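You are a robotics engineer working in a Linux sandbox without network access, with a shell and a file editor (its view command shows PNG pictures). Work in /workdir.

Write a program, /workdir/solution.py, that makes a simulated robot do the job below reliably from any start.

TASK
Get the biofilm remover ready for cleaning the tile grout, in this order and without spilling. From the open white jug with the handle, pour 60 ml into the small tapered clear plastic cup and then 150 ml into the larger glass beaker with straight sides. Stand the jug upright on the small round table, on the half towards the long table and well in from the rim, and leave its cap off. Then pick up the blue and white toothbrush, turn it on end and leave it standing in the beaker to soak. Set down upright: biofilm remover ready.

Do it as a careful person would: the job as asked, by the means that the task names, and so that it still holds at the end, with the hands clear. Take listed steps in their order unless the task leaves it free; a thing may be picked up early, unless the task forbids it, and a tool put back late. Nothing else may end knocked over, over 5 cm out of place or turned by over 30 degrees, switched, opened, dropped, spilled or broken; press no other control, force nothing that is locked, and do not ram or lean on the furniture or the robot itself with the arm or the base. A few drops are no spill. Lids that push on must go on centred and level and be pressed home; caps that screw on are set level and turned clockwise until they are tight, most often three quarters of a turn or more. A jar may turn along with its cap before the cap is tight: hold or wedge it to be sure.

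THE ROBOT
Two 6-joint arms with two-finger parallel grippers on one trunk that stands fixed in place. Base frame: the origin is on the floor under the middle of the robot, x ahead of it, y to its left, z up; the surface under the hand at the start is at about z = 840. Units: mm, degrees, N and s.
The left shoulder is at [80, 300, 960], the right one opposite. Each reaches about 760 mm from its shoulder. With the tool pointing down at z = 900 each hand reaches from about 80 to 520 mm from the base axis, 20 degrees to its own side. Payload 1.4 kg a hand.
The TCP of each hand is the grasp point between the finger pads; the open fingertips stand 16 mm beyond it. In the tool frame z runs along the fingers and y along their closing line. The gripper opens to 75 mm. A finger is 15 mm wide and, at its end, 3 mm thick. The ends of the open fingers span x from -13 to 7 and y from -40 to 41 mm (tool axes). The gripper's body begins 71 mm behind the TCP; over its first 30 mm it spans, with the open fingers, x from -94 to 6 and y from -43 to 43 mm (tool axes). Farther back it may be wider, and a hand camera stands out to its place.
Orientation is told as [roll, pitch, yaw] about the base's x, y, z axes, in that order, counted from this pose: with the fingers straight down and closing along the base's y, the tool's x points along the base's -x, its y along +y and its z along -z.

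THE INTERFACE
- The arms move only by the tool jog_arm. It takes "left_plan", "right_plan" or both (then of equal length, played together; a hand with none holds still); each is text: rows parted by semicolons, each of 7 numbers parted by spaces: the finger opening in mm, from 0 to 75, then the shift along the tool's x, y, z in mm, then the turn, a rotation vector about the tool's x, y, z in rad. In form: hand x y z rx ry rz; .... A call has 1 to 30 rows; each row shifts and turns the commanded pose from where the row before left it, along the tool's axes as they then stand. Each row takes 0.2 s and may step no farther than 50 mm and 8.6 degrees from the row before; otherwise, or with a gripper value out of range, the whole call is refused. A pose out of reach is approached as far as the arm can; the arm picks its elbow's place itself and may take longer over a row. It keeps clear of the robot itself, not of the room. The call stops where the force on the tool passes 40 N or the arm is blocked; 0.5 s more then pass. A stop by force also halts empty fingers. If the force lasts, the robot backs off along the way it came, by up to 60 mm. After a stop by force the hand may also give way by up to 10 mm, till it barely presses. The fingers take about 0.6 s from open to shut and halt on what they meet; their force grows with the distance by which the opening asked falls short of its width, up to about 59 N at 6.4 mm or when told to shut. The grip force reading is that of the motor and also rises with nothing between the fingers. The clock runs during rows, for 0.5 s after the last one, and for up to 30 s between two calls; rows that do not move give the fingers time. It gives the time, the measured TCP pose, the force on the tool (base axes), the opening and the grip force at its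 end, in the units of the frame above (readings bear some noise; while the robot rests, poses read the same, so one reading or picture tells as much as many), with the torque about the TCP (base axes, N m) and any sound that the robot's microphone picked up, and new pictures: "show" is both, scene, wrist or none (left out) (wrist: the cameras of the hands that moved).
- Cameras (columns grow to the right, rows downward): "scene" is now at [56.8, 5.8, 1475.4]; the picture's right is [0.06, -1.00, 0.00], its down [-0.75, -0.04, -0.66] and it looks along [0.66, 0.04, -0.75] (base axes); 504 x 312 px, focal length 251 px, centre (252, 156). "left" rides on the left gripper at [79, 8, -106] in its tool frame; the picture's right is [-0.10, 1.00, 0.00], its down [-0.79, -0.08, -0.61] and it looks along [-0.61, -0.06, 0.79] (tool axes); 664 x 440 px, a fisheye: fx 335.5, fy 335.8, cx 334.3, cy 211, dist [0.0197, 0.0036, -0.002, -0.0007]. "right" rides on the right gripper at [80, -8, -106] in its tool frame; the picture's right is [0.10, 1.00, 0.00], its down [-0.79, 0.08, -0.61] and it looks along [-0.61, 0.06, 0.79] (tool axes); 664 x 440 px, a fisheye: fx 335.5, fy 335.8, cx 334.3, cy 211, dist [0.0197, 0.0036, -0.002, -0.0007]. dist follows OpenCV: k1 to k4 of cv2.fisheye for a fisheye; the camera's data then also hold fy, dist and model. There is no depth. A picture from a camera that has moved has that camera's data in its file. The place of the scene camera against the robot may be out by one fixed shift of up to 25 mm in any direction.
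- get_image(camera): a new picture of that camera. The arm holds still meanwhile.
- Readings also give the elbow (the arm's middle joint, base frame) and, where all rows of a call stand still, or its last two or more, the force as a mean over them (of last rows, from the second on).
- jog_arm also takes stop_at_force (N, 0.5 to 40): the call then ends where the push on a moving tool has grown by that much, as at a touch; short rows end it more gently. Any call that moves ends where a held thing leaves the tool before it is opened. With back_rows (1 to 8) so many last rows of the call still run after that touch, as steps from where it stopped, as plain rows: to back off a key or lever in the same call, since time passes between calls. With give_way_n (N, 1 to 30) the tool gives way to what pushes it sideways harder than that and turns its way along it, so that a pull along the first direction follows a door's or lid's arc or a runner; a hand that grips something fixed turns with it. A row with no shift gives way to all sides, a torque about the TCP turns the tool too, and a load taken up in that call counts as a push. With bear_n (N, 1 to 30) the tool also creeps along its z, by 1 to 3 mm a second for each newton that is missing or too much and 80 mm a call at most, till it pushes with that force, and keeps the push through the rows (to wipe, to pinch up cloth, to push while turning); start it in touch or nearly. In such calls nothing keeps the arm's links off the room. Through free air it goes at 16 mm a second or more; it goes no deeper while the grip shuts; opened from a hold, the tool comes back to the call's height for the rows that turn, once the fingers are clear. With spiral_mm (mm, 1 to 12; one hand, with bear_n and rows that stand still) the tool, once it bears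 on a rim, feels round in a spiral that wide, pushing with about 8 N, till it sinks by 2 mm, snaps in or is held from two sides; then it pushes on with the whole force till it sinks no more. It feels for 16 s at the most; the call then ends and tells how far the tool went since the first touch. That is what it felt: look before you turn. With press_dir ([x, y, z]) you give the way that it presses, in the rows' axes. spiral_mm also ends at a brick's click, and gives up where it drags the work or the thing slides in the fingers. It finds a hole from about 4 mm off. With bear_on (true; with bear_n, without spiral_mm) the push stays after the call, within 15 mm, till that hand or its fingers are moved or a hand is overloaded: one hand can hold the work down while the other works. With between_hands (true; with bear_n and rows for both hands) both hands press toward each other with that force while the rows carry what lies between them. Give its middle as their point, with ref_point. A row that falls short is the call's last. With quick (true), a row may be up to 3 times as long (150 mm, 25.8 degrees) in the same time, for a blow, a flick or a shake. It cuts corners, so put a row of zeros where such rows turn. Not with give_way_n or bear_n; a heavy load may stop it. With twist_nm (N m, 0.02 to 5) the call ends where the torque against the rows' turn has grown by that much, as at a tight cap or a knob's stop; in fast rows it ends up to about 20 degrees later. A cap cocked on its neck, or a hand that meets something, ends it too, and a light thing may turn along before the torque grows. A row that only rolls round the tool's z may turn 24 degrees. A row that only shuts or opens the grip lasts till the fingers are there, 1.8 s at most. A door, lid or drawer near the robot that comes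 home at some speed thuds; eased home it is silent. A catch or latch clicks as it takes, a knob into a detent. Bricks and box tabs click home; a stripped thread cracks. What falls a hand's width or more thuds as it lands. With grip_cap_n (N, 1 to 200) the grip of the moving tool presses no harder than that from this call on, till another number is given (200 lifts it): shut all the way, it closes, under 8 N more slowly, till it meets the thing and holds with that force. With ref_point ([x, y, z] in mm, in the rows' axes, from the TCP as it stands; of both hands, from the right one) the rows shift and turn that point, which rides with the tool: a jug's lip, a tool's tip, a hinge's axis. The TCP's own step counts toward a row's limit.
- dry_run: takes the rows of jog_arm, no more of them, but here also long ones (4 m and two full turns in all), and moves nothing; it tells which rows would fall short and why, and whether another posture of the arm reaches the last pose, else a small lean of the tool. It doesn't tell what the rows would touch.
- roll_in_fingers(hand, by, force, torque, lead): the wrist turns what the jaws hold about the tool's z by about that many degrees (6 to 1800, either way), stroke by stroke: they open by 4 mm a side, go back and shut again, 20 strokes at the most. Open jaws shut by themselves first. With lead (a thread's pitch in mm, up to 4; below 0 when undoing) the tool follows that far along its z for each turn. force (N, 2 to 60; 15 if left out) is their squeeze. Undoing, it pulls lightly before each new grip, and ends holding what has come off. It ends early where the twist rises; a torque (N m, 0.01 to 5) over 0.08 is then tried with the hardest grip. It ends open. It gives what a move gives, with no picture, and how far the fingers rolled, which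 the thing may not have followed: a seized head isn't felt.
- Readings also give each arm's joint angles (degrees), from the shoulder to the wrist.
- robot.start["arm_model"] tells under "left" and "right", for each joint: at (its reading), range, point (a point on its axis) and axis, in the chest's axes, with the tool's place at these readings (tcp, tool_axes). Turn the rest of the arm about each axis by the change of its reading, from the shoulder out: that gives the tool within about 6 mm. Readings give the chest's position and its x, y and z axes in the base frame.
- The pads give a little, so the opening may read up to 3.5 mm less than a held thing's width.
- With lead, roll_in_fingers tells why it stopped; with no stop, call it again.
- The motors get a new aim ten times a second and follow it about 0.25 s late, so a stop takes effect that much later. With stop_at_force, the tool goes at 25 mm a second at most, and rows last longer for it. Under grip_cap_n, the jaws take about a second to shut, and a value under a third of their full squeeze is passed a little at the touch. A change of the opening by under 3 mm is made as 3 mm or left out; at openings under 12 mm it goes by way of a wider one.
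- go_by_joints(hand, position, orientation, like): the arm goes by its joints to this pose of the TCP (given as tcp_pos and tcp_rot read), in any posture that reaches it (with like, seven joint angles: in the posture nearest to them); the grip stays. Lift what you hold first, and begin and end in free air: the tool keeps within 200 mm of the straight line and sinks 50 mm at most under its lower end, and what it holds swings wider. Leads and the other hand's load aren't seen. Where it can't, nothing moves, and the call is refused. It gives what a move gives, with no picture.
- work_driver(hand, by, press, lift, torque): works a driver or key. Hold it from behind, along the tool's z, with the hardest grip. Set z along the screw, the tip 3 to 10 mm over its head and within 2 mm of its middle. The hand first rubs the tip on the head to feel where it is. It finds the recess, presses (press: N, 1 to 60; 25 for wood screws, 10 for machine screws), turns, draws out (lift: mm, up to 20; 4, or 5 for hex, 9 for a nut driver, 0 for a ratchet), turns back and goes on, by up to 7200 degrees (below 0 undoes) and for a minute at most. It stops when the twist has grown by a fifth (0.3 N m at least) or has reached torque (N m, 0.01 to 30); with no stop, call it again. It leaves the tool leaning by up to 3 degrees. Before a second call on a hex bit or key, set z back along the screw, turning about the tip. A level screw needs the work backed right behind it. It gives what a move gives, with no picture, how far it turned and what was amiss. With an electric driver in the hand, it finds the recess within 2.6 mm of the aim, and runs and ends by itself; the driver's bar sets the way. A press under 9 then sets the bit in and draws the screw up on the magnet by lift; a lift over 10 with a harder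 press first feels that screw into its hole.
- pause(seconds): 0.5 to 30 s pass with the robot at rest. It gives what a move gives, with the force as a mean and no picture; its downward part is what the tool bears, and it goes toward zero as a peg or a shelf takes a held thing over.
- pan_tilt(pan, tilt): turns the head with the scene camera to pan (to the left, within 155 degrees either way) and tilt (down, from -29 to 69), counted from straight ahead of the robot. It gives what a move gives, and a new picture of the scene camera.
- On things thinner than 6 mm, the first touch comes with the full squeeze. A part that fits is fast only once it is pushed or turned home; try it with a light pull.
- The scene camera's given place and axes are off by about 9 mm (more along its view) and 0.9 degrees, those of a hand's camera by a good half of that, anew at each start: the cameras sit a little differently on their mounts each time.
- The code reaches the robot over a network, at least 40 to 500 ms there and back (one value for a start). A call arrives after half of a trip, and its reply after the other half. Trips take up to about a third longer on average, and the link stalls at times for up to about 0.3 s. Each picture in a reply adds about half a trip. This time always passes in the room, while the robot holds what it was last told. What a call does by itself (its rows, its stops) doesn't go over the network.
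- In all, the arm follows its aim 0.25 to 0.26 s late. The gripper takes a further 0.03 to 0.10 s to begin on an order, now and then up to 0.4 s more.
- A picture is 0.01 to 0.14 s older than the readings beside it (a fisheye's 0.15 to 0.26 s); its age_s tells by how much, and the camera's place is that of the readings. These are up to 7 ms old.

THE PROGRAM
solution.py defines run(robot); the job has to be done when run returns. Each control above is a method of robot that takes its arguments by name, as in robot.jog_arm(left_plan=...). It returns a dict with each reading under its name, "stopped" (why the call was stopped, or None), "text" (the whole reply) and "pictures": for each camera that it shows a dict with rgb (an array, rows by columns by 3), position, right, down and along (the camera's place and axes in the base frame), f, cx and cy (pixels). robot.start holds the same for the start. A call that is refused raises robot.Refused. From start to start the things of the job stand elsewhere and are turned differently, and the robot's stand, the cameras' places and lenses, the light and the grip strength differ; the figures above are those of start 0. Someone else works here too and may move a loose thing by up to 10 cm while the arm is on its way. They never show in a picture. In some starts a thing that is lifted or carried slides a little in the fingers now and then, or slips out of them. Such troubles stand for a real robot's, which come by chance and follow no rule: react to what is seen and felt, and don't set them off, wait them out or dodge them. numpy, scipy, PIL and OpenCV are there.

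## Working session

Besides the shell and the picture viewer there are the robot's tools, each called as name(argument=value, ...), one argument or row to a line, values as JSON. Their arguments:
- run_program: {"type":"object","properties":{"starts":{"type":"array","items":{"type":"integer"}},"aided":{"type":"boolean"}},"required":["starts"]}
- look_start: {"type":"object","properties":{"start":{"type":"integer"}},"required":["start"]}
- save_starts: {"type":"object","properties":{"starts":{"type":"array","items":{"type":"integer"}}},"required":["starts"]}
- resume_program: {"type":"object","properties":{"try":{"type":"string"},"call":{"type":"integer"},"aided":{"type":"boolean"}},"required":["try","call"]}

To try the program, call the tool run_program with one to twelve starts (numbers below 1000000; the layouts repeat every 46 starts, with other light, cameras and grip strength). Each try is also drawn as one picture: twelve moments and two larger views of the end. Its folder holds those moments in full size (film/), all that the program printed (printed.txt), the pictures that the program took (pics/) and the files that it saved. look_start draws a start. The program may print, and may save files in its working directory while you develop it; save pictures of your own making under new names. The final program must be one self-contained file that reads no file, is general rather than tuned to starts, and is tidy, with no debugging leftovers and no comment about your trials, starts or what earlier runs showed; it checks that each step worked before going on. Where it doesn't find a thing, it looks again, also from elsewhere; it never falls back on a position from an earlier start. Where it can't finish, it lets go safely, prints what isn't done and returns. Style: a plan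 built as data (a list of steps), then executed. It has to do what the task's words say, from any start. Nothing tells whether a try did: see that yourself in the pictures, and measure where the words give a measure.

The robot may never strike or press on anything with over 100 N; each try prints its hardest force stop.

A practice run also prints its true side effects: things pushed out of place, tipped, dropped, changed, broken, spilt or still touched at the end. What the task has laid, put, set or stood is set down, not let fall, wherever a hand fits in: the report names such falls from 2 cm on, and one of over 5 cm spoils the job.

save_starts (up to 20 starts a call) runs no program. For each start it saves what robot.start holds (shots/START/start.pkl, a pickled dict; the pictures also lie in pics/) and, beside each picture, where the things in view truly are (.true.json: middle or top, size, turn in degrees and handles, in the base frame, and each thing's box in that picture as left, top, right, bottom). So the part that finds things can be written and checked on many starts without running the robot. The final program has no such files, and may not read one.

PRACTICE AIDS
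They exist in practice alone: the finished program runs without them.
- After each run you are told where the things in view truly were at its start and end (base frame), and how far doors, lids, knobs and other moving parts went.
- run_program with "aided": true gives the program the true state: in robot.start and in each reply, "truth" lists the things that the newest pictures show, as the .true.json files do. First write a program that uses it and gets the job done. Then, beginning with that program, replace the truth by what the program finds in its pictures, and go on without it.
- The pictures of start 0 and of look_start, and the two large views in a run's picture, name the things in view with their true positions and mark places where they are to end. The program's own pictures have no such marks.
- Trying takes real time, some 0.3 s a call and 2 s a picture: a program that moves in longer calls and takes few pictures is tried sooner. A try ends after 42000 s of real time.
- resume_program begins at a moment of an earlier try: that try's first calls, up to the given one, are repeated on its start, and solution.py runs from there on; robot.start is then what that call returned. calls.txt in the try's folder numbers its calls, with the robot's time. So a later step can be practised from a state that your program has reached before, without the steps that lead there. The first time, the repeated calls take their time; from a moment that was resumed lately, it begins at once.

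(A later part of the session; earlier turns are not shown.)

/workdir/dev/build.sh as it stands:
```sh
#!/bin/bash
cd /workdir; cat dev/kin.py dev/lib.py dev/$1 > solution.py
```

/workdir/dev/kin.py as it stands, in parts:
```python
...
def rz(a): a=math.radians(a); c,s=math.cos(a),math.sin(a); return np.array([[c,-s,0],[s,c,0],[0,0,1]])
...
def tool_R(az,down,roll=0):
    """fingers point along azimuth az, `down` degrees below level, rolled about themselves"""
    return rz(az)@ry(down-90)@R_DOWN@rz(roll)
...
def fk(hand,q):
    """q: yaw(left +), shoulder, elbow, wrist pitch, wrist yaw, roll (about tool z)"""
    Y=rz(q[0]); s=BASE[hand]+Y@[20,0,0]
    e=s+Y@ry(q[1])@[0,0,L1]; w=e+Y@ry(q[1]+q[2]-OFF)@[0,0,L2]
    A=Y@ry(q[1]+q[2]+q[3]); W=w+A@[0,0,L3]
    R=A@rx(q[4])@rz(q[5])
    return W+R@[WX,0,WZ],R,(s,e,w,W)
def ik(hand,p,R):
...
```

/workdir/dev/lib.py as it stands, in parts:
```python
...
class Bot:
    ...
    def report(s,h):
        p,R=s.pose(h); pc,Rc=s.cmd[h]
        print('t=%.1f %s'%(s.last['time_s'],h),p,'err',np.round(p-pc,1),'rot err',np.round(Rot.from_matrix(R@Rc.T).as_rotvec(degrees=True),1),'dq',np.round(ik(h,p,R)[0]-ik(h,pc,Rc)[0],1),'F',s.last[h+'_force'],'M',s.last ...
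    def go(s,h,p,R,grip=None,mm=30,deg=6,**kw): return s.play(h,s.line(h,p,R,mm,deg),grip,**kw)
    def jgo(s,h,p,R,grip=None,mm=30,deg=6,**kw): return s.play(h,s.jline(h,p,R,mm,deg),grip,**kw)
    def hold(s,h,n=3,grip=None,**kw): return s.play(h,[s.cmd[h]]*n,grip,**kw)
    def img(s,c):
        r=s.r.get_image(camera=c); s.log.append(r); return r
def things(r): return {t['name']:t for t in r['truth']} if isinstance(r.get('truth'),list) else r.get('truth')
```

```bash
cd /workdir; ls runs/005_start0 runs/005_start0/pics; cut -c1-260 runs/005_start0/printed.txt | head -60; cut -c1-200 runs/005_start0/calls.txt
```

```text
runs/005_start0:
calls.txt
film
film.png
pics
printed.txt
solution.py

runs/005_start0/pics:
000_left.json
000_left.png
000_right.json
000_right.png
000_scene.json
000_scene.png
001_scene.json
001_scene.png
008_right.json
008_right.png
008_scene.json
008_scene.png
010_right.json
010_right.png
011_right.json
011_right.png
014_left.json
014_left.png
015_left.json
015_left.png
017_left.json
017_left.png
017_scene.json
017_scene.png
018_left.json
018_left.png
018_scene.json
018_scene.png
019_left.json
019_left.png
[{'name': 'biofilm remover jug', 'centre': [578.0, -127.0, 938.0], 'size': [127.0, 64.0, 196.0], 'yaw': -16.0, 'tilt': 0, 'foot_top_z': [840.0, 1035.0], 'handles': [[605.0, -134.0, 1022.0]]}, {'name': 'dosing cup', 'centre': [705.0, -16.0, 874.0], 'size': [60.
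time_s: 1.2
left_tcp_pos: [393.8, 300.9, 888.0]
left_tcp_rot: [-0.5, 0.7, 0.0]
left_force: [-0.1, -0.9, 0.3]
left_moment: [0.0, -0.01, -0.02]
left_width: 75.0
left_finger_force: 0.1
left_joint angles: [-0.3, 26.6, 0.0, 92.9, 61.2, 89.6, -0.3]
left_elbow: [198.0, 300.9, 1195.8]
right_tcp_pos: [397.1, -301.1, 884.7]
right_tcp_rot: [0.3, 0.0, 0.1]
right_force: [0.8, -0.3, 1.1]
right_moment: [0.04, -0.02, -0.01]
right_width: 75.0
right_finger_force: 0.0
right_joint angles: [-0.3, 26.8, 0.0, 93.3, 59.9, 89.7, -0.4]
right_elbow: [199.0, -301.0, 1195.9]
chest position: [0.0, -0.1, 960.1]
chest axes: [[1.0, 0.0, 0.0], [0.0, 1.0, 0.0], [0.0, 0.0, 1.0]]
head pan, tilt: [-10.0, 44.9]
t=2.2 right [ 397.1 -301.1  884.7] err [ 0.  -0.2  0. ] rot err [0. 0. 0.] dq [-0.  0. -0.  0.  0. -0.] F [-0.1, -1.0, 0.2] M [0.04, 0.03, -0.01] w 75.0 0.1
t=3.2 right [ 397.1 -301.1  884.7] err [ 0.  -0.2  0. ] rot err [0. 0. 0.] dq [-0.  0. -0.  0.  0. -0.] F [-0.1, 0.2, -0.9] M [0.0, -0.01, 0.02] w 75.0 0.0
t=4.7 right [ 396.9 -301.2 1008.6] err [ -0.2  -0.3 -26.1] rot err [ 0.  -0.2  0. ] dq [-0.  -2.3  9.5 -7.4 -0.  -0. ] F [1.7, 0.2, 0.1] M [-0.05, -0.01, -0.02] w 75.0 0.1
t=5.7 right [ 396.8 -301.2 1008.5] err [ -0.3  -0.3 -26.2] rot err [ 0.  -0.2  0. ] dq [-0.  -2.3  9.5 -7.4 -0.  -0. ] F [-0.1, -1.2, -0.6] M [-0.05, -0.05, -0.01] w 75.0 0.0
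t=6.7 right [ 396.8 -301.2 1008.5] err [ -0.3  -0.3 -26.2] rot err [ 0.  -0.2  0. ] dq [-0.  -2.3  9.5 -7.4 -0.  -0. ] F [-1.6, -0.2, -1.2] M [-0.01, -0.01, -0.02] w 75.0 0.1
t=9.1 right [ 419.7 -231.  1074.8] err [ -0.3  -1.  -25.2] rot err [-0.2  0.4 -0.7] dq [ 0.1 -1.3  6.9 -5.3  0.6  0.5] F [1.6, -0.2, 0.6] M [-0.02, 0.06, -0.08] w 75.0 0.0
time_s: 9.1
left_tcp_pos: [393.8, 300.8, 888.0]
left_tcp_rot: [-0.5, 0.7, 0.0]
left_force: [-0.4, -1.1, 0.7]
left_moment: [0.02, -0.01, 0.0]
left_width: 75.0
left_finger_force: 0.1
left_joint angles: [-0.3, 26.6, 0.0, 92.9, 61.2, 89.6, -0.3]
left_elbow: [198.0, 300.9, 1195.8]
right_tcp_pos: [419.7, -231.0, 1074.8]
right_tcp_rot: [0.0, -44.6, 24.3]
right_force: [1.6, -0.2, 0.6]
right_moment: [-0.02, 0.06, -0.08]
right_width: 75.0
right_finger_force: 0.0
right_joint angles: [6.8, -7.2, 0.0, 98.1, 45.8, 77.8, -12.6]
right_elbow: [47.1, -302.2, 1222.1]
right joints allow a turn about the tool's z of: [130.0, -110.0]
chest position: [0.0, -0.1, 960.1]
chest axes: [[1.0, 0.0, 0.0], [0.0, 1.0, 0.0], [0.0, 0.0, 1.0]]
head pan, tilt: [-10.0, 44.9]
[{'name': 'biofilm remover jug', 'centre': [578.0, -127.0, 938.0], 'size': [127.0, 64.0, 196.0], 'yaw': -16.0, 'tilt': 0, 'foot_top_z': [840.0, 1035.0], 'handles': [[605.0, -134.0, 1022.0]]}, {'name': 'dosing cup', 'centre': [705.0, -16.0, 874.0], 'size': [60.
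t=10.1 right [ 419.6 -231.  1074.7] err [ -0.4  -1.  -25.3] rot err [-0.2  0.4 -0.7] dq [ 0.1 -1.4  7.  -5.3  0.6  0.5] F [1.8, -0.4, 1.4] M [0.01, 0.05, -0.03] w 75.0 0.0
t=12.1 right [ 420.9 -299.8  977.4] err [  0.9   0.2 -22.6] rot err [-0.3 -0.3 -0.3] dq [ 0.2  2.3  3.9 -6.8  0.5  0.3] F [-0.3, -0.6, 3.0] M [0.04, 0.13, -0.07] w 75.0 0.0
t=15.3 right [ 558.8 -200.3 1101.3] err [ -1.2  -0.3 -28.7] rot err [-0.2  0.5  0.1] dq [ 0.  -0.6  5.7 -4.6  0.1 -0.2] F [-2.0, -0.8, -1.5] M [0.04, -0.1, 0.11] w 75.0 0.0
t=16.9 left [ 392.4  300.8 1004. ] err [ -1.4   0.1 -34. ] rot err [-0.1  0.5  0.1] dq [ 0.1 -2.4 11.6 -8.7  0.1 -0. ] F [-1.4, -0.4, -3.2] M [0.01, -0.03, 0.05] w 75.0 0.1
t=19.7 left [539.3 122.6 994.2] err [ -0.7   2.6 -25.8] rot err [ 0.1 -0.1  0.5] dq [ 0.2 -0.9  7.1 -6.4 -0.3 -0.2] F [0.5, -0.6, 0.8] M [0.01, 0.11, 0.03] w 75.0 0.1
t=21.7 left [599.2 119.3 976.8] err [ -0.8  -0.7 -23.2] rot err [ 0.3 -1.  -0. ] dq [-0.2  1.6  3.7 -6.  -0.3  0.5] F [3.2, -2.0, 2.1] M [0.03, 0.1, 0.01] w 75.0 0.1
t=23.1 left [617.4 129.1 936.9] err [ -2.6  -0.9 -28.1] rot err [-0.1 -0.4  0.1] dq [-0.1 -0.9  8.3 -8.  -0.1 -0.3] F [-9.0, 0.1, -1.9] M [0.01, 0.0, 0.08] w 75.0 0.0
t=26.9 left [599.1 128.5 912.3] err [ -0.9  -1.5 -37.7] rot err [-0.2  1.1  0.1] dq [-0.2  5.7  0.7 -5.8 -0.2 -0.6] F [7.2, -1.2, -3.8] M [-0.05, 0.15, 0.01] w 75.0 0.1
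taken dict_keys(['stopped', 'text', 'taken', 'truth', 'pictures'])
time_s: 28.7
left_tcp_pos: [598.6, 128.6, 912.1]
1 1.2 s pan_tilt
2 2.2 s jog_arm
3 3.2 s jog_arm
4 4.7 s jog_arm
5 5.7 s jog_arm
6 6.7 s jog_arm
7 9.1 s jog_arm
8 10.1 s jog_arm
9 12.1 s jog_arm
10 15.3 s jog_arm
11 16.9 s jog_arm
12 19.7 s jog_arm
13 21.7 s jog_arm
14 23.1 s jog_arm
15 26.9 s jog_arm
16 27.1 s get_image
17 28.7 s pause
```

```bash
cd /workdir; cat > dev/grid.py <<'E'
import sys,cv2,numpy as np
out=sys.argv[1]; nc=int(sys.argv[2]); sc=float(sys.argv[3]); ims=[]
for f in sys.argv[4:]:
    im=cv2.imread(f)
    if 'left' in f or 'right' in f: im=im[::-1,::-1].copy()
    im=cv2.resize(im,(int(664*sc),int(440*sc)),interpolation=cv2.INTER_CUBIC if sc>=1 else cv2.INTER_AREA)
    cv2.putText(im,f.split('/')[-1][:-4],(5,18),0,0.5,(255,255,0),1); ims.append(im)
while len(ims)%nc: ims.append(ims[0]*0)
cv2.imwrite(out,np.vstack([np.hstack(ims[i:i+nc]) for i in range(0,len(ims),nc)]))
E
P=runs/005_start0/pics; python3 dev/grid.py dev/g.png 2 1.15 $P/008_right.png $P/010_right.png $P/011_right.png $P/014_left.png $P/017_left.png $P/018_left.png
```

```text
(no output)
```

View /workdir/dev/g.png

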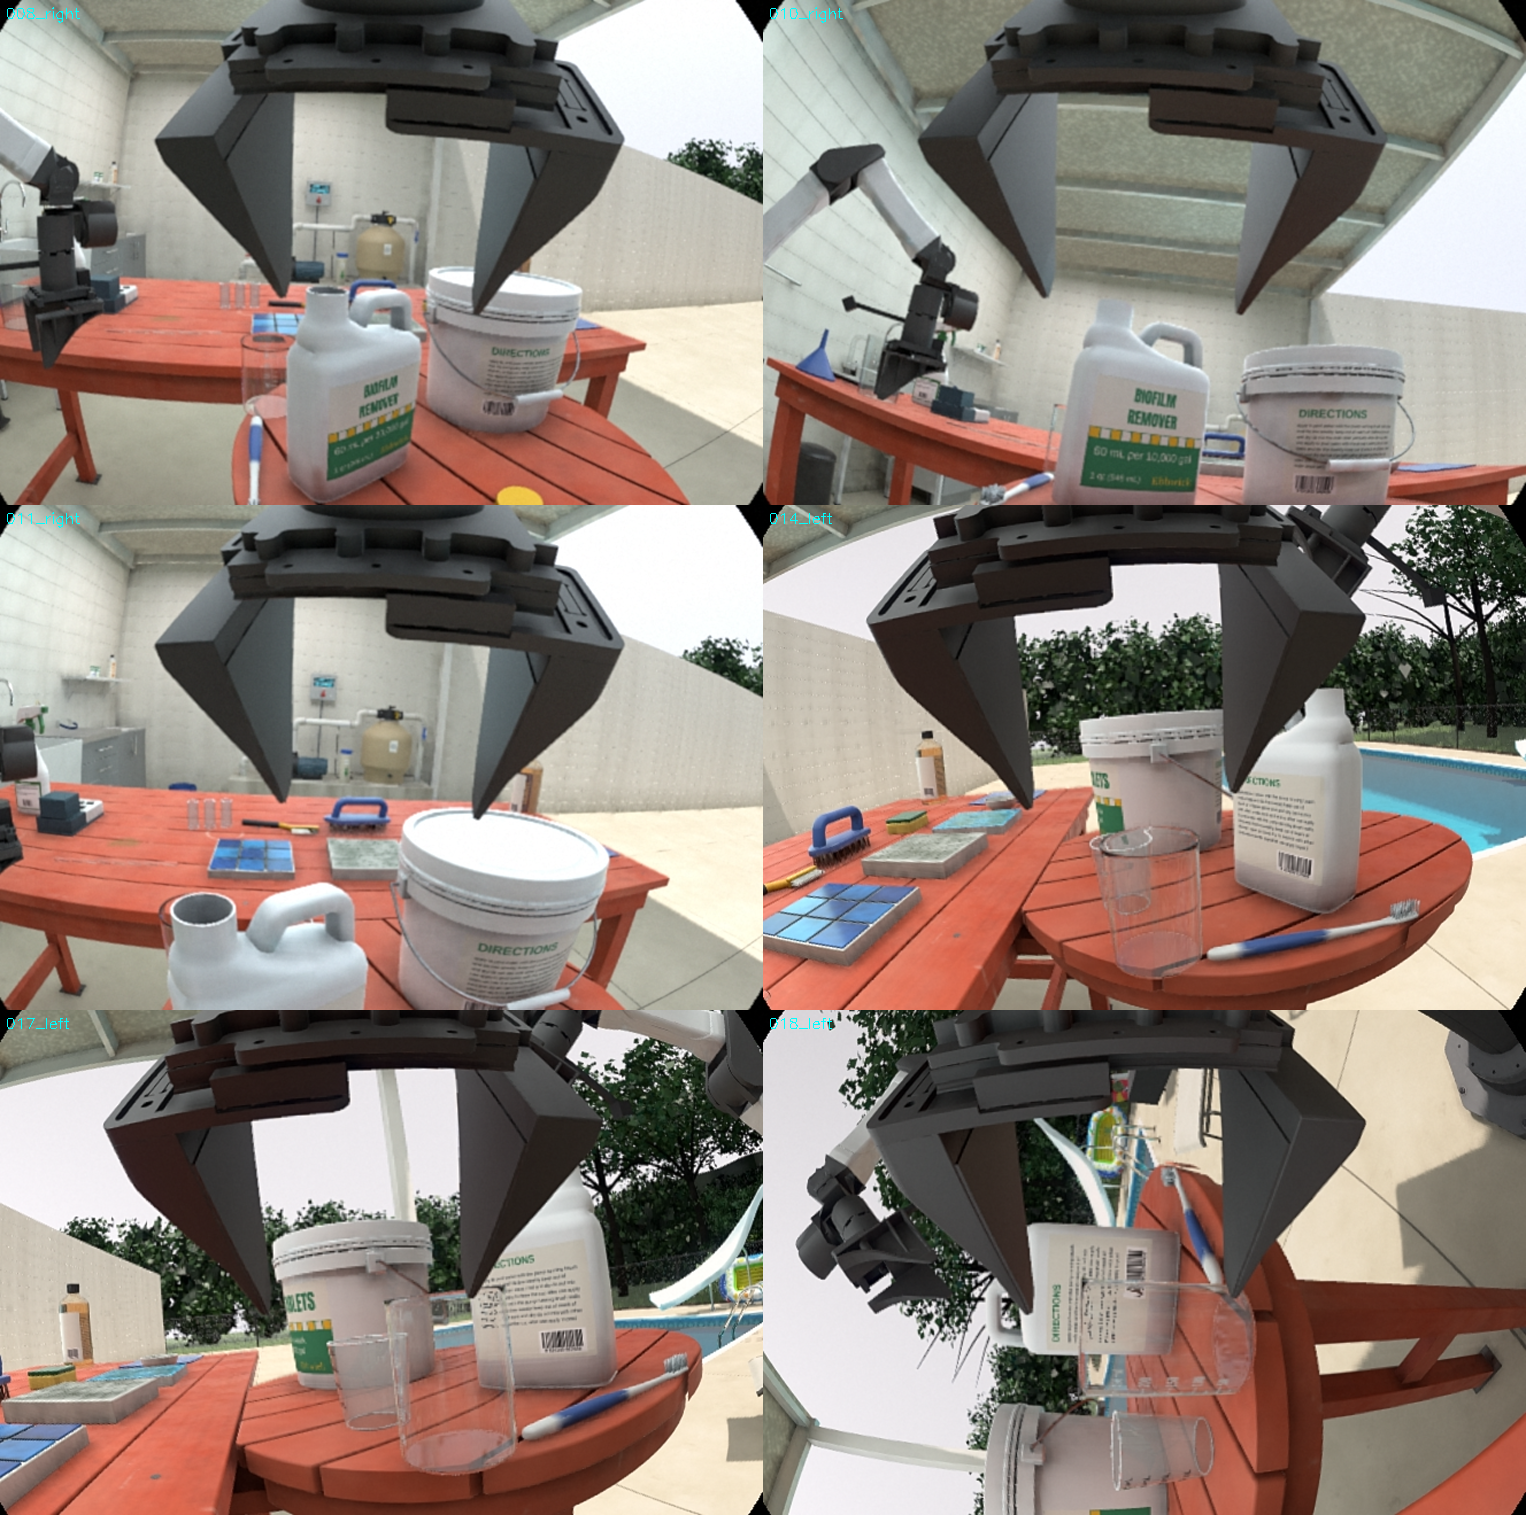

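```bash
cd /workdir; cat > dev/e2.py <<'E'
def run(robot):
    b=Bot(robot)
    p,R=b.cmd['right']
    for dz in (10,20,50,100,150,100,50,100):
        b.go('right',p+[0,0,dz],R)
    b.last=robot.pause(seconds=3); b.report('right')
    p,R=b.cmd['left']
    b.go('left',p+[0,0,150],R); b.report('right')
    b.last=robot.pause(seconds=3); b.report('right'); b.report('left')
    b.jgo('left',[420,130,1180],tool_R(-70,38)); b.report('right')
    for k,(P,RR) in enumerate([([500,-100,1130],tool_R(20,0)),([500,-100,1130],tool_R(20,0,90)),([500,-100,1130],tool_R(20,0,-90)),([440,-60,1170],tool_R(90,0))]):
        b.jgo('right',P,RR); b.img('left'); b.report('left')
    b.jgo('right',[500,-100,1130],tool_R(20,0,90),grip=0); b.img('left'); b.img('right')
    b.hold('right',4,grip=64); b.img('left'); b.img('right')
    for x in (600,650,700,720,740,700,650):
        b.jgo('right',[x,-200,1130],tool_R(10,0,0))
    for z in (1135,1140,1145,1150,1145,1140,1135,1130):
        b.jgo('right',[650,-200,z],tool_R(10,0,0))
    for r in (1,2,3,4,5,4,3,2,1,0):
        b.jgo('right',[650,-200,1130],tool_R(10,0,r))
E
dev/build.sh e2.py
```

```text
(no output)
```

run_program(
  starts=[5],
  aided=true,
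)

```text
start 5: the program ran to its end; ended at 83 s after 52 calls; force stops 0; side effects: none; picture: runs/006_start5/film.png
truly, at the start (base frame, mm): biofilm remover jug middle [585.0, -158.0, 938.0], turned -150.0 degrees; dosing cup middle [699.0, -42.0, 874.0], turned -171.0 degrees; lab beaker middle [621.0, 32.0, 887.0], turned 135.0 degrees; round table end top [730.0, -158.0, 840.0], turned 135.0 degrees; toothbrush middle [504.0, -101.0, 848.0], turned -136.0 degrees; jug cap middle [594.0, -297.0, 851.0], turned 135.0 degrees; stirring rod middle [665.0, 396.0, 843.0], turned 143.0 degrees; measuring jug middle [403.0, 615.0, 912.0], turned 155.0 degrees; pail handle middle [756.0, -271.0, 912.0], turned to -0.0 degrees (shut 0.0, open 251.0); meter hood middle [625.0, 639.0, 904.0], turned to -0.0 degrees (shut 0.0, open 105.0); tablet pail middle [823.0, -204.0, 930.0], turned 135.0 degrees
truly, at the end (base frame, mm): biofilm remover jug middle [584.0, -156.0, 938.0], turned -151.0 degrees; dosing cup middle [699.0, -42.0, 874.0], turned -171.0 degrees; lab beaker middle [621.0, 32.0, 887.0], turned 135.0 degrees; round table end top [730.0, -158.0, 840.0], turned 135.0 degrees; toothbrush middle [504.0, -101.0, 848.0], turned -136.0 degrees; pail lid middle [823.0, -204.0, 1015.0], turned 135.0 degrees; pail handle middle [756.0, -271.0, 912.0], turned to -0.0 degrees (shut 0.0, open 251.0); tablet pail middle [823.0, -204.0, 930.0], turned 135.0 degrees; jug cap middle [594.0, -297.0, 851.0], turned 135.0 degrees
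truly, parts that move: pail handle turns from 0 (shut) to 251 (open) degrees: -0 at the start, -0 to -0 on the way, -0 at the end; meter hood turns from 0 (shut) to 105 (open) degrees: -0 at the start, -0 to -0 on the way, -0 at the end
t err [0.2 0.8 0.2] dq [-0.2  1.3  5.9 -6.4 -0.4  0.3] F [-0.3, -0.9, -3.1] M [0.04, -0.08, 0.02] w 63.6 0.1
t=69.9 right [ 651.3 -200.3 1114.1] err [  1.3  -0.3 -30.9] rot err [0.2 0.7 0.1] dq [-0.1  1.2  4.8 -5.4 -0.2  0.3] F [3.5, 0.1, 0.6] M [0.03, 0.09, 0.02] w 63.6 0.1
t=70.9 right [ 651.2 -200.2 1113.4] err [  1.2  -0.2 -26.6] rot err [0.3 0.3 0.1] dq [-0.1  1.1  4.4 -5.3 -0.2  0.3] F [6.3, 0.5, 2.7] M [0.0, 0.14, 0.07] w 63.6 0.1
t=71.9 right [ 650.  -200.4 1109.1] err [  0.   -0.4 -25.9] rot err [0.3 0.3 0.1] dq [-0.1  0.9  4.5 -5.2 -0.2  0.3] F [3.2, 0.2, 1.4] M [0.02, 0.05, 0.04] w 63.6 0.0
t=72.9 right [ 649.8 -200.3 1107.4] err [ -0.2  -0.3 -22.6] rot err [ 0.3 -0.1  0.1] dq [-0.1  0.8  4.2 -5.2 -0.2  0.3] F [4.4, 0.7, 3.0] M [0.01, 0.15, -0.02] w 63.6 0.0
t=73.9 right [ 649.7 -200.7 1106.9] err [ -0.3  -0.7 -23.1] rot err [-0.4 -0.1  0.1] dq [-0.1  0.8  4.3 -5.2 -0.2 -0.4] F [3.0, -0.1, 0.7] M [-0.01, 0.05, 0.02] w 63.6 0.1
t=74.9 right [ 649.3 -199.6 1107. ] err [ -0.7   0.4 -23. ] rot err [-0.5 -0.2  0.2] dq [ 0.   0.8  4.4 -5.3 -0.2 -0.5] F [0.5, 0.2, -1.1] M [-0.09, -0.01, 0.01] w 63.6 0.0
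t=75.9 right [ 649.8 -200.4 1106.9] err [ -0.2  -0.4 -23.1] rot err [-0.4 -0.2 -0. ] dq [-0.   0.9  4.3 -5.3 -0.  -0.4] F [2.6, 1.1, 1.4] M [-0.06, 0.07, 0.01] w 63.6 0.1
t=77.1 right [ 649.8 -199.6 1107. ] err [ -0.2   0.4 -23. ] rot err [-0.3 -0.2 -0. ] dq [ 0.1  0.9  4.2 -5.3  0.1 -0.3] F [-0.8, 0.0, 0.4] M [-0.05, 0.05, 0.01] w 63.6 0.0
t=78.2 right [ 649.8 -199.7 1106.9] err [ -0.2   0.3 -23.1] rot err [-0.6 -0.2 -0. ] dq [ 0.1  0.9  4.2 -5.3  0.1 -0.6] F [2.1, 0.8, 2.3] M [-0.05, 0.03, -0.06] w 63.6 0.1
t=79.2 right [ 649.7 -199.1 1107. ] err [ -0.3   0.9 -23. ] rot err [ 0.1 -0.1 -0. ] dq [ 0.1  0.9  4.2 -5.3  0.1  0.1] F [0.2, 0.0, -0.4] M [0.04, -0.01, 0.03] w 63.6 0.1
t=80.2 right [ 649.9 -199.7 1108. ] err [ -0.1   0.3 -22. ] rot err [ 0.3 -0.4 -0. ] dq [ 0.   0.9  4.4 -5.7  0.   0.3] F [1.1, 0.0, 0.8] M [0.01, 0.02, -0.01] w 63.6 0.1
t=81.2 right [ 649.9 -199.4 1107.9] err [ -0.1   0.6 -22.1] rot err [ 0.3 -0.4  0.1] dq [ 0.   0.9  4.3 -5.7 -0.1  0.3] F [-2.1, -0.7, -0.4] M [0.07, -0.04, -0.01] w 63.6 0.2
t=82.2 right [ 650.  -200.3 1107.7] err [  0.   -0.3 -22.3] rot err [ 0.4 -0.4  0.1] dq [-0.1  0.9  4.4 -5.8 -0.2  0.3] F [0.9, 0.0, -0.4] M [0.08, -0.01, 0.01] w 63.6 0.1
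t=83.2 right [ 650.  -201.  1107.7] err [  0.   -1.  -22.3] rot err [ 0.3 -0.4  0.1] dq [-0.2  0.9  4.4 -5.7 -0.3  0.2] F [-0.5, 0.5, 0.7] M [0.07, 0.0, 0.01] w 63.6 0.0
```

```bash
cd /workdir; cut -c1-150 runs/006_start5/printed.txt | head -42;  P=runs/006_start5/pics; ls $P/*.png; python3 dev/grid.py dev/g.png 2 1.15 $(ls $P/*_left.png | tail -n +2)
```

```text
t=0.9 right [ 393.8 -301.8  889.8] err [-2.8 -0.3 -4.6] rot err [-0.   0.9  0. ] dq [-0.   0.5  0.5 -0.1  0.  -0. ] F [-0.7, -0.7, -2.5] M [0.01, 0.0,
t=1.9 right [ 394.5 -301.5  899.2] err [-2.1  0.  -5.2] rot err [-0.  1. -0.] dq [ 0.   0.7  0.3 -0.   0.   0. ] F [0.2, -0.3, -2.7] M [0.02, -0.05, 0
t=2.9 right [ 395.3 -302.   929.7] err [-1.3 -0.5 -4.7] rot err [-0.   0.8 -0. ] dq [-0.1  0.6  0.4 -0.2  0.  -0.1] F [-1.9, 0.5, -3.7] M [0.02, -0.06
t=4.1 right [ 396.  -302.3  981.3] err [-0.6 -0.8 -3.1] rot err [-0.   0.7 -0. ] dq [-0.1  0.5  0.1  0.1  0.  -0.1] F [-5.3, 0.5, -4.0] M [0.03, -0.05
t=5.3 right [ 395.6 -302.3 1008.3] err [ -1.   -0.8 -26.1] rot err [ 0.  -0.1 -0.1] dq [-0.1 -2.3  9.6 -7.4 -0.  -0. ] F [-0.3, 0.3, -1.4] M [0.0, 0.0
t=6.5 right [ 396.6 -302.1  956.4] err [  0.   -0.6 -28. ] rot err [-0.   0.4 -0. ] dq [-0.1  0.1  6.3 -6.   0.  -0.1] F [6.3, -0.4, 2.1] M [0.02, 0.0
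t=7.8 right [ 398.  -301.3  913.4] err [  1.4   0.2 -21. ] rot err [ 0.  -0.9  0.1] dq [ 0.   0.1  4.5 -5.5 -0.  -0.1] F [5.4, -0.9, 1.8] M [-0.01, 0.
t=9.0 right [ 396.8 -301.1  955. ] err [  0.2   0.4 -29.4] rot err [-0.   0.4  0.1] dq [ 0.1  0.2  6.5 -6.3  0.  -0. ] F [-2.6, -1.0, -2.8] M [0.0, -0
t=12.8 right [ 397.1 -301.1  955.3] err [  0.5   0.4 -29.1] rot err [-0.   0.3  0.1] dq [ 0.1  0.1  6.5 -6.3  0.  -0. ] F [-1.4, -1.2, -1.6] M [0.0, -
t=14.6 left [ 396.7  302.2 1008. ] err [ -0.9   0.4 -27.3] rot err [0.  0.1 0.1] dq [ 0.1 -2.2  9.7 -7.4 -0.  -0. ] F [3.3, -0.2, -0.1] M [0.01, -0.01
t=14.6 right [ 397.2 -301.   955.4] err [  0.6   0.5 -29. ] rot err [-0.   0.3  0.1] dq [ 0.1  0.2  6.4 -6.3  0.  -0. ] F [-1.6, -0.9, -2.5] M [-0.01,
t=18.4 right [ 397.2 -301.1  955.2] err [  0.6   0.4 -29.2] rot err [-0.   0.2  0.1] dq [ 0.1  0.1  6.6 -6.5  0.  -0. ] F [-0.6, 0.3, -1.5] M [-0.01, 
t=18.4 left [ 396.8  301.8 1008.1] err [ -0.8   0.  -27.2] rot err [ 0.   0.1 -0. ] dq [-0.  -2.2  9.7 -7.4 -0.  -0. ] F [-0.8, 0.0, -1.3] M [-0.02, 0
t=22.4 left [ 420.7  132.7 1152.1] err [  0.7   2.7 -27.9] rot err [0.3 0.6 0.8] dq [ 0.3 -5.4 14.8 -9.  -0.4 -0.4] F [-2.5, -0.2, -3.7] M [0.08, -0.0
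t=22.4 right [ 397.3 -301.   955.4] err [  0.7   0.5 -29. ] rot err [-0.   0.2  0.1] dq [ 0.1  0.1  6.5 -6.4  0.  -0. ] F [-0.8, -0.6, -1.5] M [0.03, 
t=26.5 right [ 500.5  -99.7 1101.3] err [  0.5   0.3 -28.7] rot err [-0.1  0.6  0.1] dq [-0.1  1.7  4.6 -5.7 -0.2  0.2] F [4.2, 2.2, 2.0] M [0.01, 0.1
t=26.5 left [ 420.6  132.5 1152.4] err [  0.6   2.5 -27.6] rot err [0.2 0.5 0.7] dq [ 0.3 -5.5 14.9 -9.2 -0.4 -0.4] F [0.0, -0.2, -0.3] M [0.03, 0.01,
t=30.9 right [ 498.7  -98.6 1108.8] err [ -1.3   1.4 -21.2] rot err [-0.3 -0.9  0.2] dq [ 0.2  2.3  3.7 -6.7  0.  -0.6] F [0.8, -0.3, -0.8] M [-0.02, 
t=30.9 left [ 420.5  132.4 1152.6] err [  0.5   2.4 -27.4] rot err [0.2 0.5 0.7] dq [ 0.2 -5.5 14.9 -9.1 -0.4 -0.4] F [0.8, -0.3, -0.5] M [0.04, 0.01,
t=39.2 right [ 498.3 -101.4 1104.4] err [ -1.7  -1.4 -25.6] rot err [ 0.3 -0.1  0.1] dq [-0.1  2.2  4.4 -6.8 -0.2  0.1] F [-2.4, -1.8, -1.6] M [0.11, 
t=39.2 left [ 420.4  132.1 1153. ] err [  0.4   2.1 -27. ] rot err [0.3 0.4 0.7] dq [ 0.2 -5.5 14.8 -9.1 -0.4 -0.5] F [0.9, -0.5, -0.9] M [0.07, 0.01,
t=44.5 right [ 437.3  -58.8 1144.7] err [ -2.7   1.2 -25.3] rot err [-0.  -0.7 -0.1] dq [ 0.3 -0.3  6.1 -5.8  0.4 -0.7] F [-2.5, 1.1, -0.7] M [-0.03, 
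t=44.5 left [ 420.3  132.  1153.2] err [  0.3   2.  -26.8] rot err [0.2 0.4 0.6] dq [ 0.2 -5.5 14.8 -9.1 -0.3 -0.4] F [0.7, 0.9, 0.1] M [0.0, 0.03, 0.
t=49.7 right [ 501.4  -99.9 1100.7] err [  1.4   0.1 -29.3] rot err [-0.6 -0.   0.2] dq [-0.2  3.2  3.9 -6.9 -0.4 -0.6] F [2.0, 0.2, -0.7] M [-0.09, 0
t=53.0 right [ 500.6  -99.9 1101.9] err [  0.6   0.1 -28.1] rot err [-0.5  0.   0.2] dq [-0.1  2.9  3.9 -6.6 -0.3 -0.5] F [1.9, 0.6, -1.2] M [-0.02, -
t=57.9 right [ 596.7 -197.1 1109. ] err [ -3.3   2.9 -21. ] rot err [ 0.4 -0.4  0.4] dq [ 0.3  0.5  4.8 -5.8 -0.1  0.3] F [-5.8, -1.1, 0.7] M [0.06, 0
t=59.1 right [ 646.1 -198.8 1111.2] err [ -3.9   1.2 -18.8] rot err [ 0.4 -0.7 -0.1] dq [ 0.3 -0.   5.1 -5.8  0.4  0.3] F [-8.5, -2.0, -2.1] M [0.06, 
t=60.3 right [ 696.  -197.6 1110.2] err [ -4.    2.4 -19.8] rot err [ 0.4 -0.7 -0.2] dq [ 0.4 -0.5  5.9 -6.2  0.6  0.3] F [-10.1, -0.7, -2.1] M [0.0, 
t=61.3 right [ 716.  -197.  1111.4] err [ -4.    3.  -18.6] rot err [ 0.4 -0.7 -0.1] dq [ 0.4 -0.8  6.2 -6.2  0.5  0.3] F [-10.4, -1.4, -2.5] M [0.04,
t=62.5 right [ 736.1 -198.  1112.4] err [ -3.9   2.  -17.6] rot err [ 0.4 -0.8 -0.2] dq [ 0.3 -1.3  7.1 -6.6  0.5  0.3] F [-14.7, -1.6, -1.8] M [0.07,
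t=63.7 right [ 701.1 -200.8 1097.8] err [  1.1  -0.8 -32.2] rot err [ 0.2  0.8 -0. ] dq [-0.1  1.1  5.  -5.3 -0.1  0.3] F [9.2, 1.5, 1.2] M [0.01, 0.1
t=64.9 right [ 652.1 -200.9 1100.1] err [  2.1  -0.9 -29.9] rot err [0.3 0.4 0.2] dq [-0.3  1.7  4.3 -5.6 -0.5  0.3] F [7.3, 0.9, 1.5] M [0.0, 0.06, 0
t=65.9 right [ 651.4 -200.8 1101.8] err [  1.4  -0.8 -33.2] rot err [0.2 0.4 0.2] dq [-0.2  1.6  5.1 -6.3 -0.4  0.3] F [1.2, -0.4, -1.8] M [0.05, -0.0
t=66.9 right [ 650.8 -201.  1102.3] err [  0.8  -1.  -37.7] rot err [0.2 0.9 0.2] dq [-0.3  1.5  5.8 -6.5 -0.5  0.3] F [0.6, -1.0, -2.4] M [0.06, -0.0
t=67.9 right [ 650.9 -200.7 1109.4] err [  0.9  -0.7 -35.6] rot err [0.2 0.7 0.2] dq [-0.2  1.3  5.8 -6.5 -0.4  0.3] F [-0.2, -0.5, -2.5] M [0.04, -0.
t=68.9 right [ 651.2 -200.6 1113.7] err [  1.2  -0.6 -36.3] rot err [0.2 0.8 0.2] dq [-0.2  1.3  5.9 -6.4 -0.4  0.3] F [-0.3, -0.9, -3.1] M [0.04, -0.
t=69.9 right [ 651.3 -200.3 1114.1] err [  1.3  -0.3 -30.9] rot err [0.2 0.7 0.1] dq [-0.1  1.2  4.8 -5.4 -0.2  0.3] F [3.5, 0.1, 0.6] M [0.03, 0.09, 
t=70.9 right [ 651.2 -200.2 1113.4] err [  1.2  -0.2 -26.6] rot err [0.3 0.3 0.1] dq [-0.1  1.1  4.4 -5.3 -0.2  0.3] F [6.3, 0.5, 2.7] M [0.0, 0.14, 0
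t=71.9 right [ 650.  -200.4 1109.1] err [  0.   -0.4 -25.9] rot err [0.3 0.3 0.1] dq [-0.1  0.9  4.5 -5.2 -0.2  0.3] F [3.2, 0.2, 1.4] M [0.02, 0.05, 
t=72.9 right [ 649.8 -200.3 1107.4] err [ -0.2  -0.3 -22.6] rot err [ 0.3 -0.1  0.1] dq [-0.1  0.8  4.2 -5.2 -0.2  0.3] F [4.4, 0.7, 3.0] M [0.01, 0.1
t=73.9 right [ 649.7 -200.7 1106.9] err [ -0.3  -0.7 -23.1] rot err [-0.4 -0.1  0.1] dq [-0.1  0.8  4.3 -5.2 -0.2 -0.4] F [3.0, -0.1, 0.7] M [-0.01, 0
t=74.9 right [ 649.3 -199.6 1107. ] err [ -0.7   0.4 -23. ] rot err [-0.5 -0.2  0.2] dq [ 0.   0.8  4.4 -5.3 -0.2 -0.5] F [0.5, 0.2, -1.1] M [-0.09, -
runs/006_start5/pics/000_left.png
runs/006_start5/pics/000_right.png
runs/006_start5/pics/000_scene.png
runs/006_start5/pics/018_left.png
runs/006_start5/pics/020_left.png
runs/006_start5/pics/024_left.png
runs/006_start5/pics/027_left.png
runs/006_start5/pics/030_left.png
runs/006_start5/pics/031_right.png
runs/006_start5/pics/033_left.png
runs/006_start5/pics/034_right.png
```

View /workdir/dev/g.png

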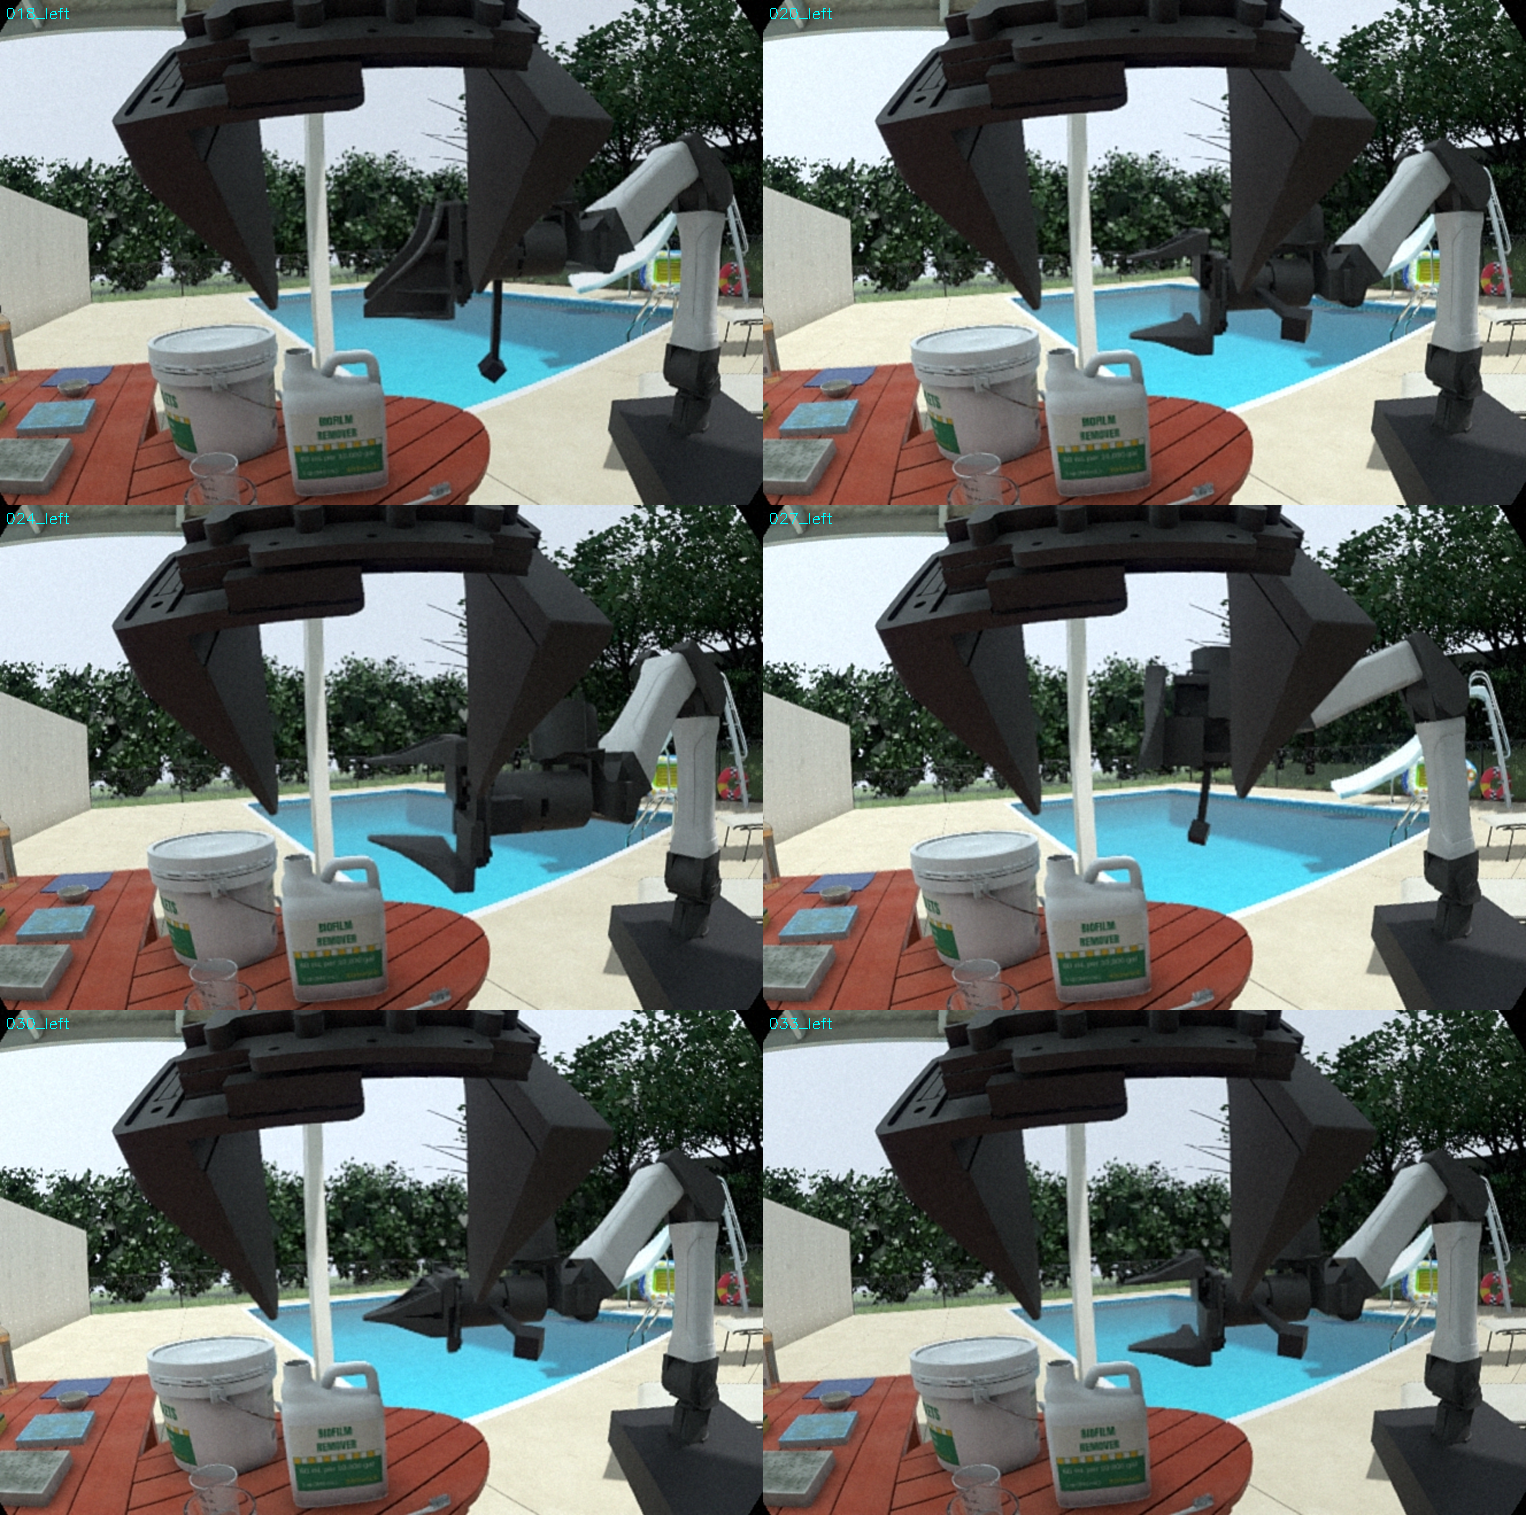

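```bash
cd /workdir; cat > dev/e3.py <<'E'
def run(robot):
    b=Bot(robot); T=things(robot.start)
    j=T['biofilm remover jug']; c=np.array(j['centre']); c[2]=840; hd=j['yaw']+180
    hd=(hd+180)%360-180
    G=(np.array([-25,0,90.]),tool_R(0,18))
    def tool(pj,Rj): return pj+Rj@G[0],Rj@G[1]
    Rj=rz(hd); p,R=tool(c,Rj)
    b.go('right',[330,-320,960],b.cmd['right'][1])
    b.jgo('right',p-Rj@[110,0,-20],R,show='both')
    b.go('left',[390,300,980],b.cmd['left'][1])
    b.jgo('left',[700,130,930],tool_R(-75,42),show='wrist')
    b.go('right',p-Rj@[65,0,0],R,show='wrist')
    b.go('right',p,R,mm=10,stop_at_force=15,show='wrist')
    b.hold('right',6,grip=0,show='both'); b.img('left')
    print(things(b.last)['biofilm remover jug'])
    print(robot.pause(seconds=1)['text'])
    b.go('right',p+[0,0,60],R,mm=10,show='both'); b.img('left')
    print(robot.pause(seconds=1)['text'])
    print(things(b.last)['biofilm remover jug'])
E
dev/build.sh e3.py
```

```text
(no output)
```

run_program(
  starts=[5],
  aided=true,
)

```text
start 5: the simulator could not run this start; take another
```

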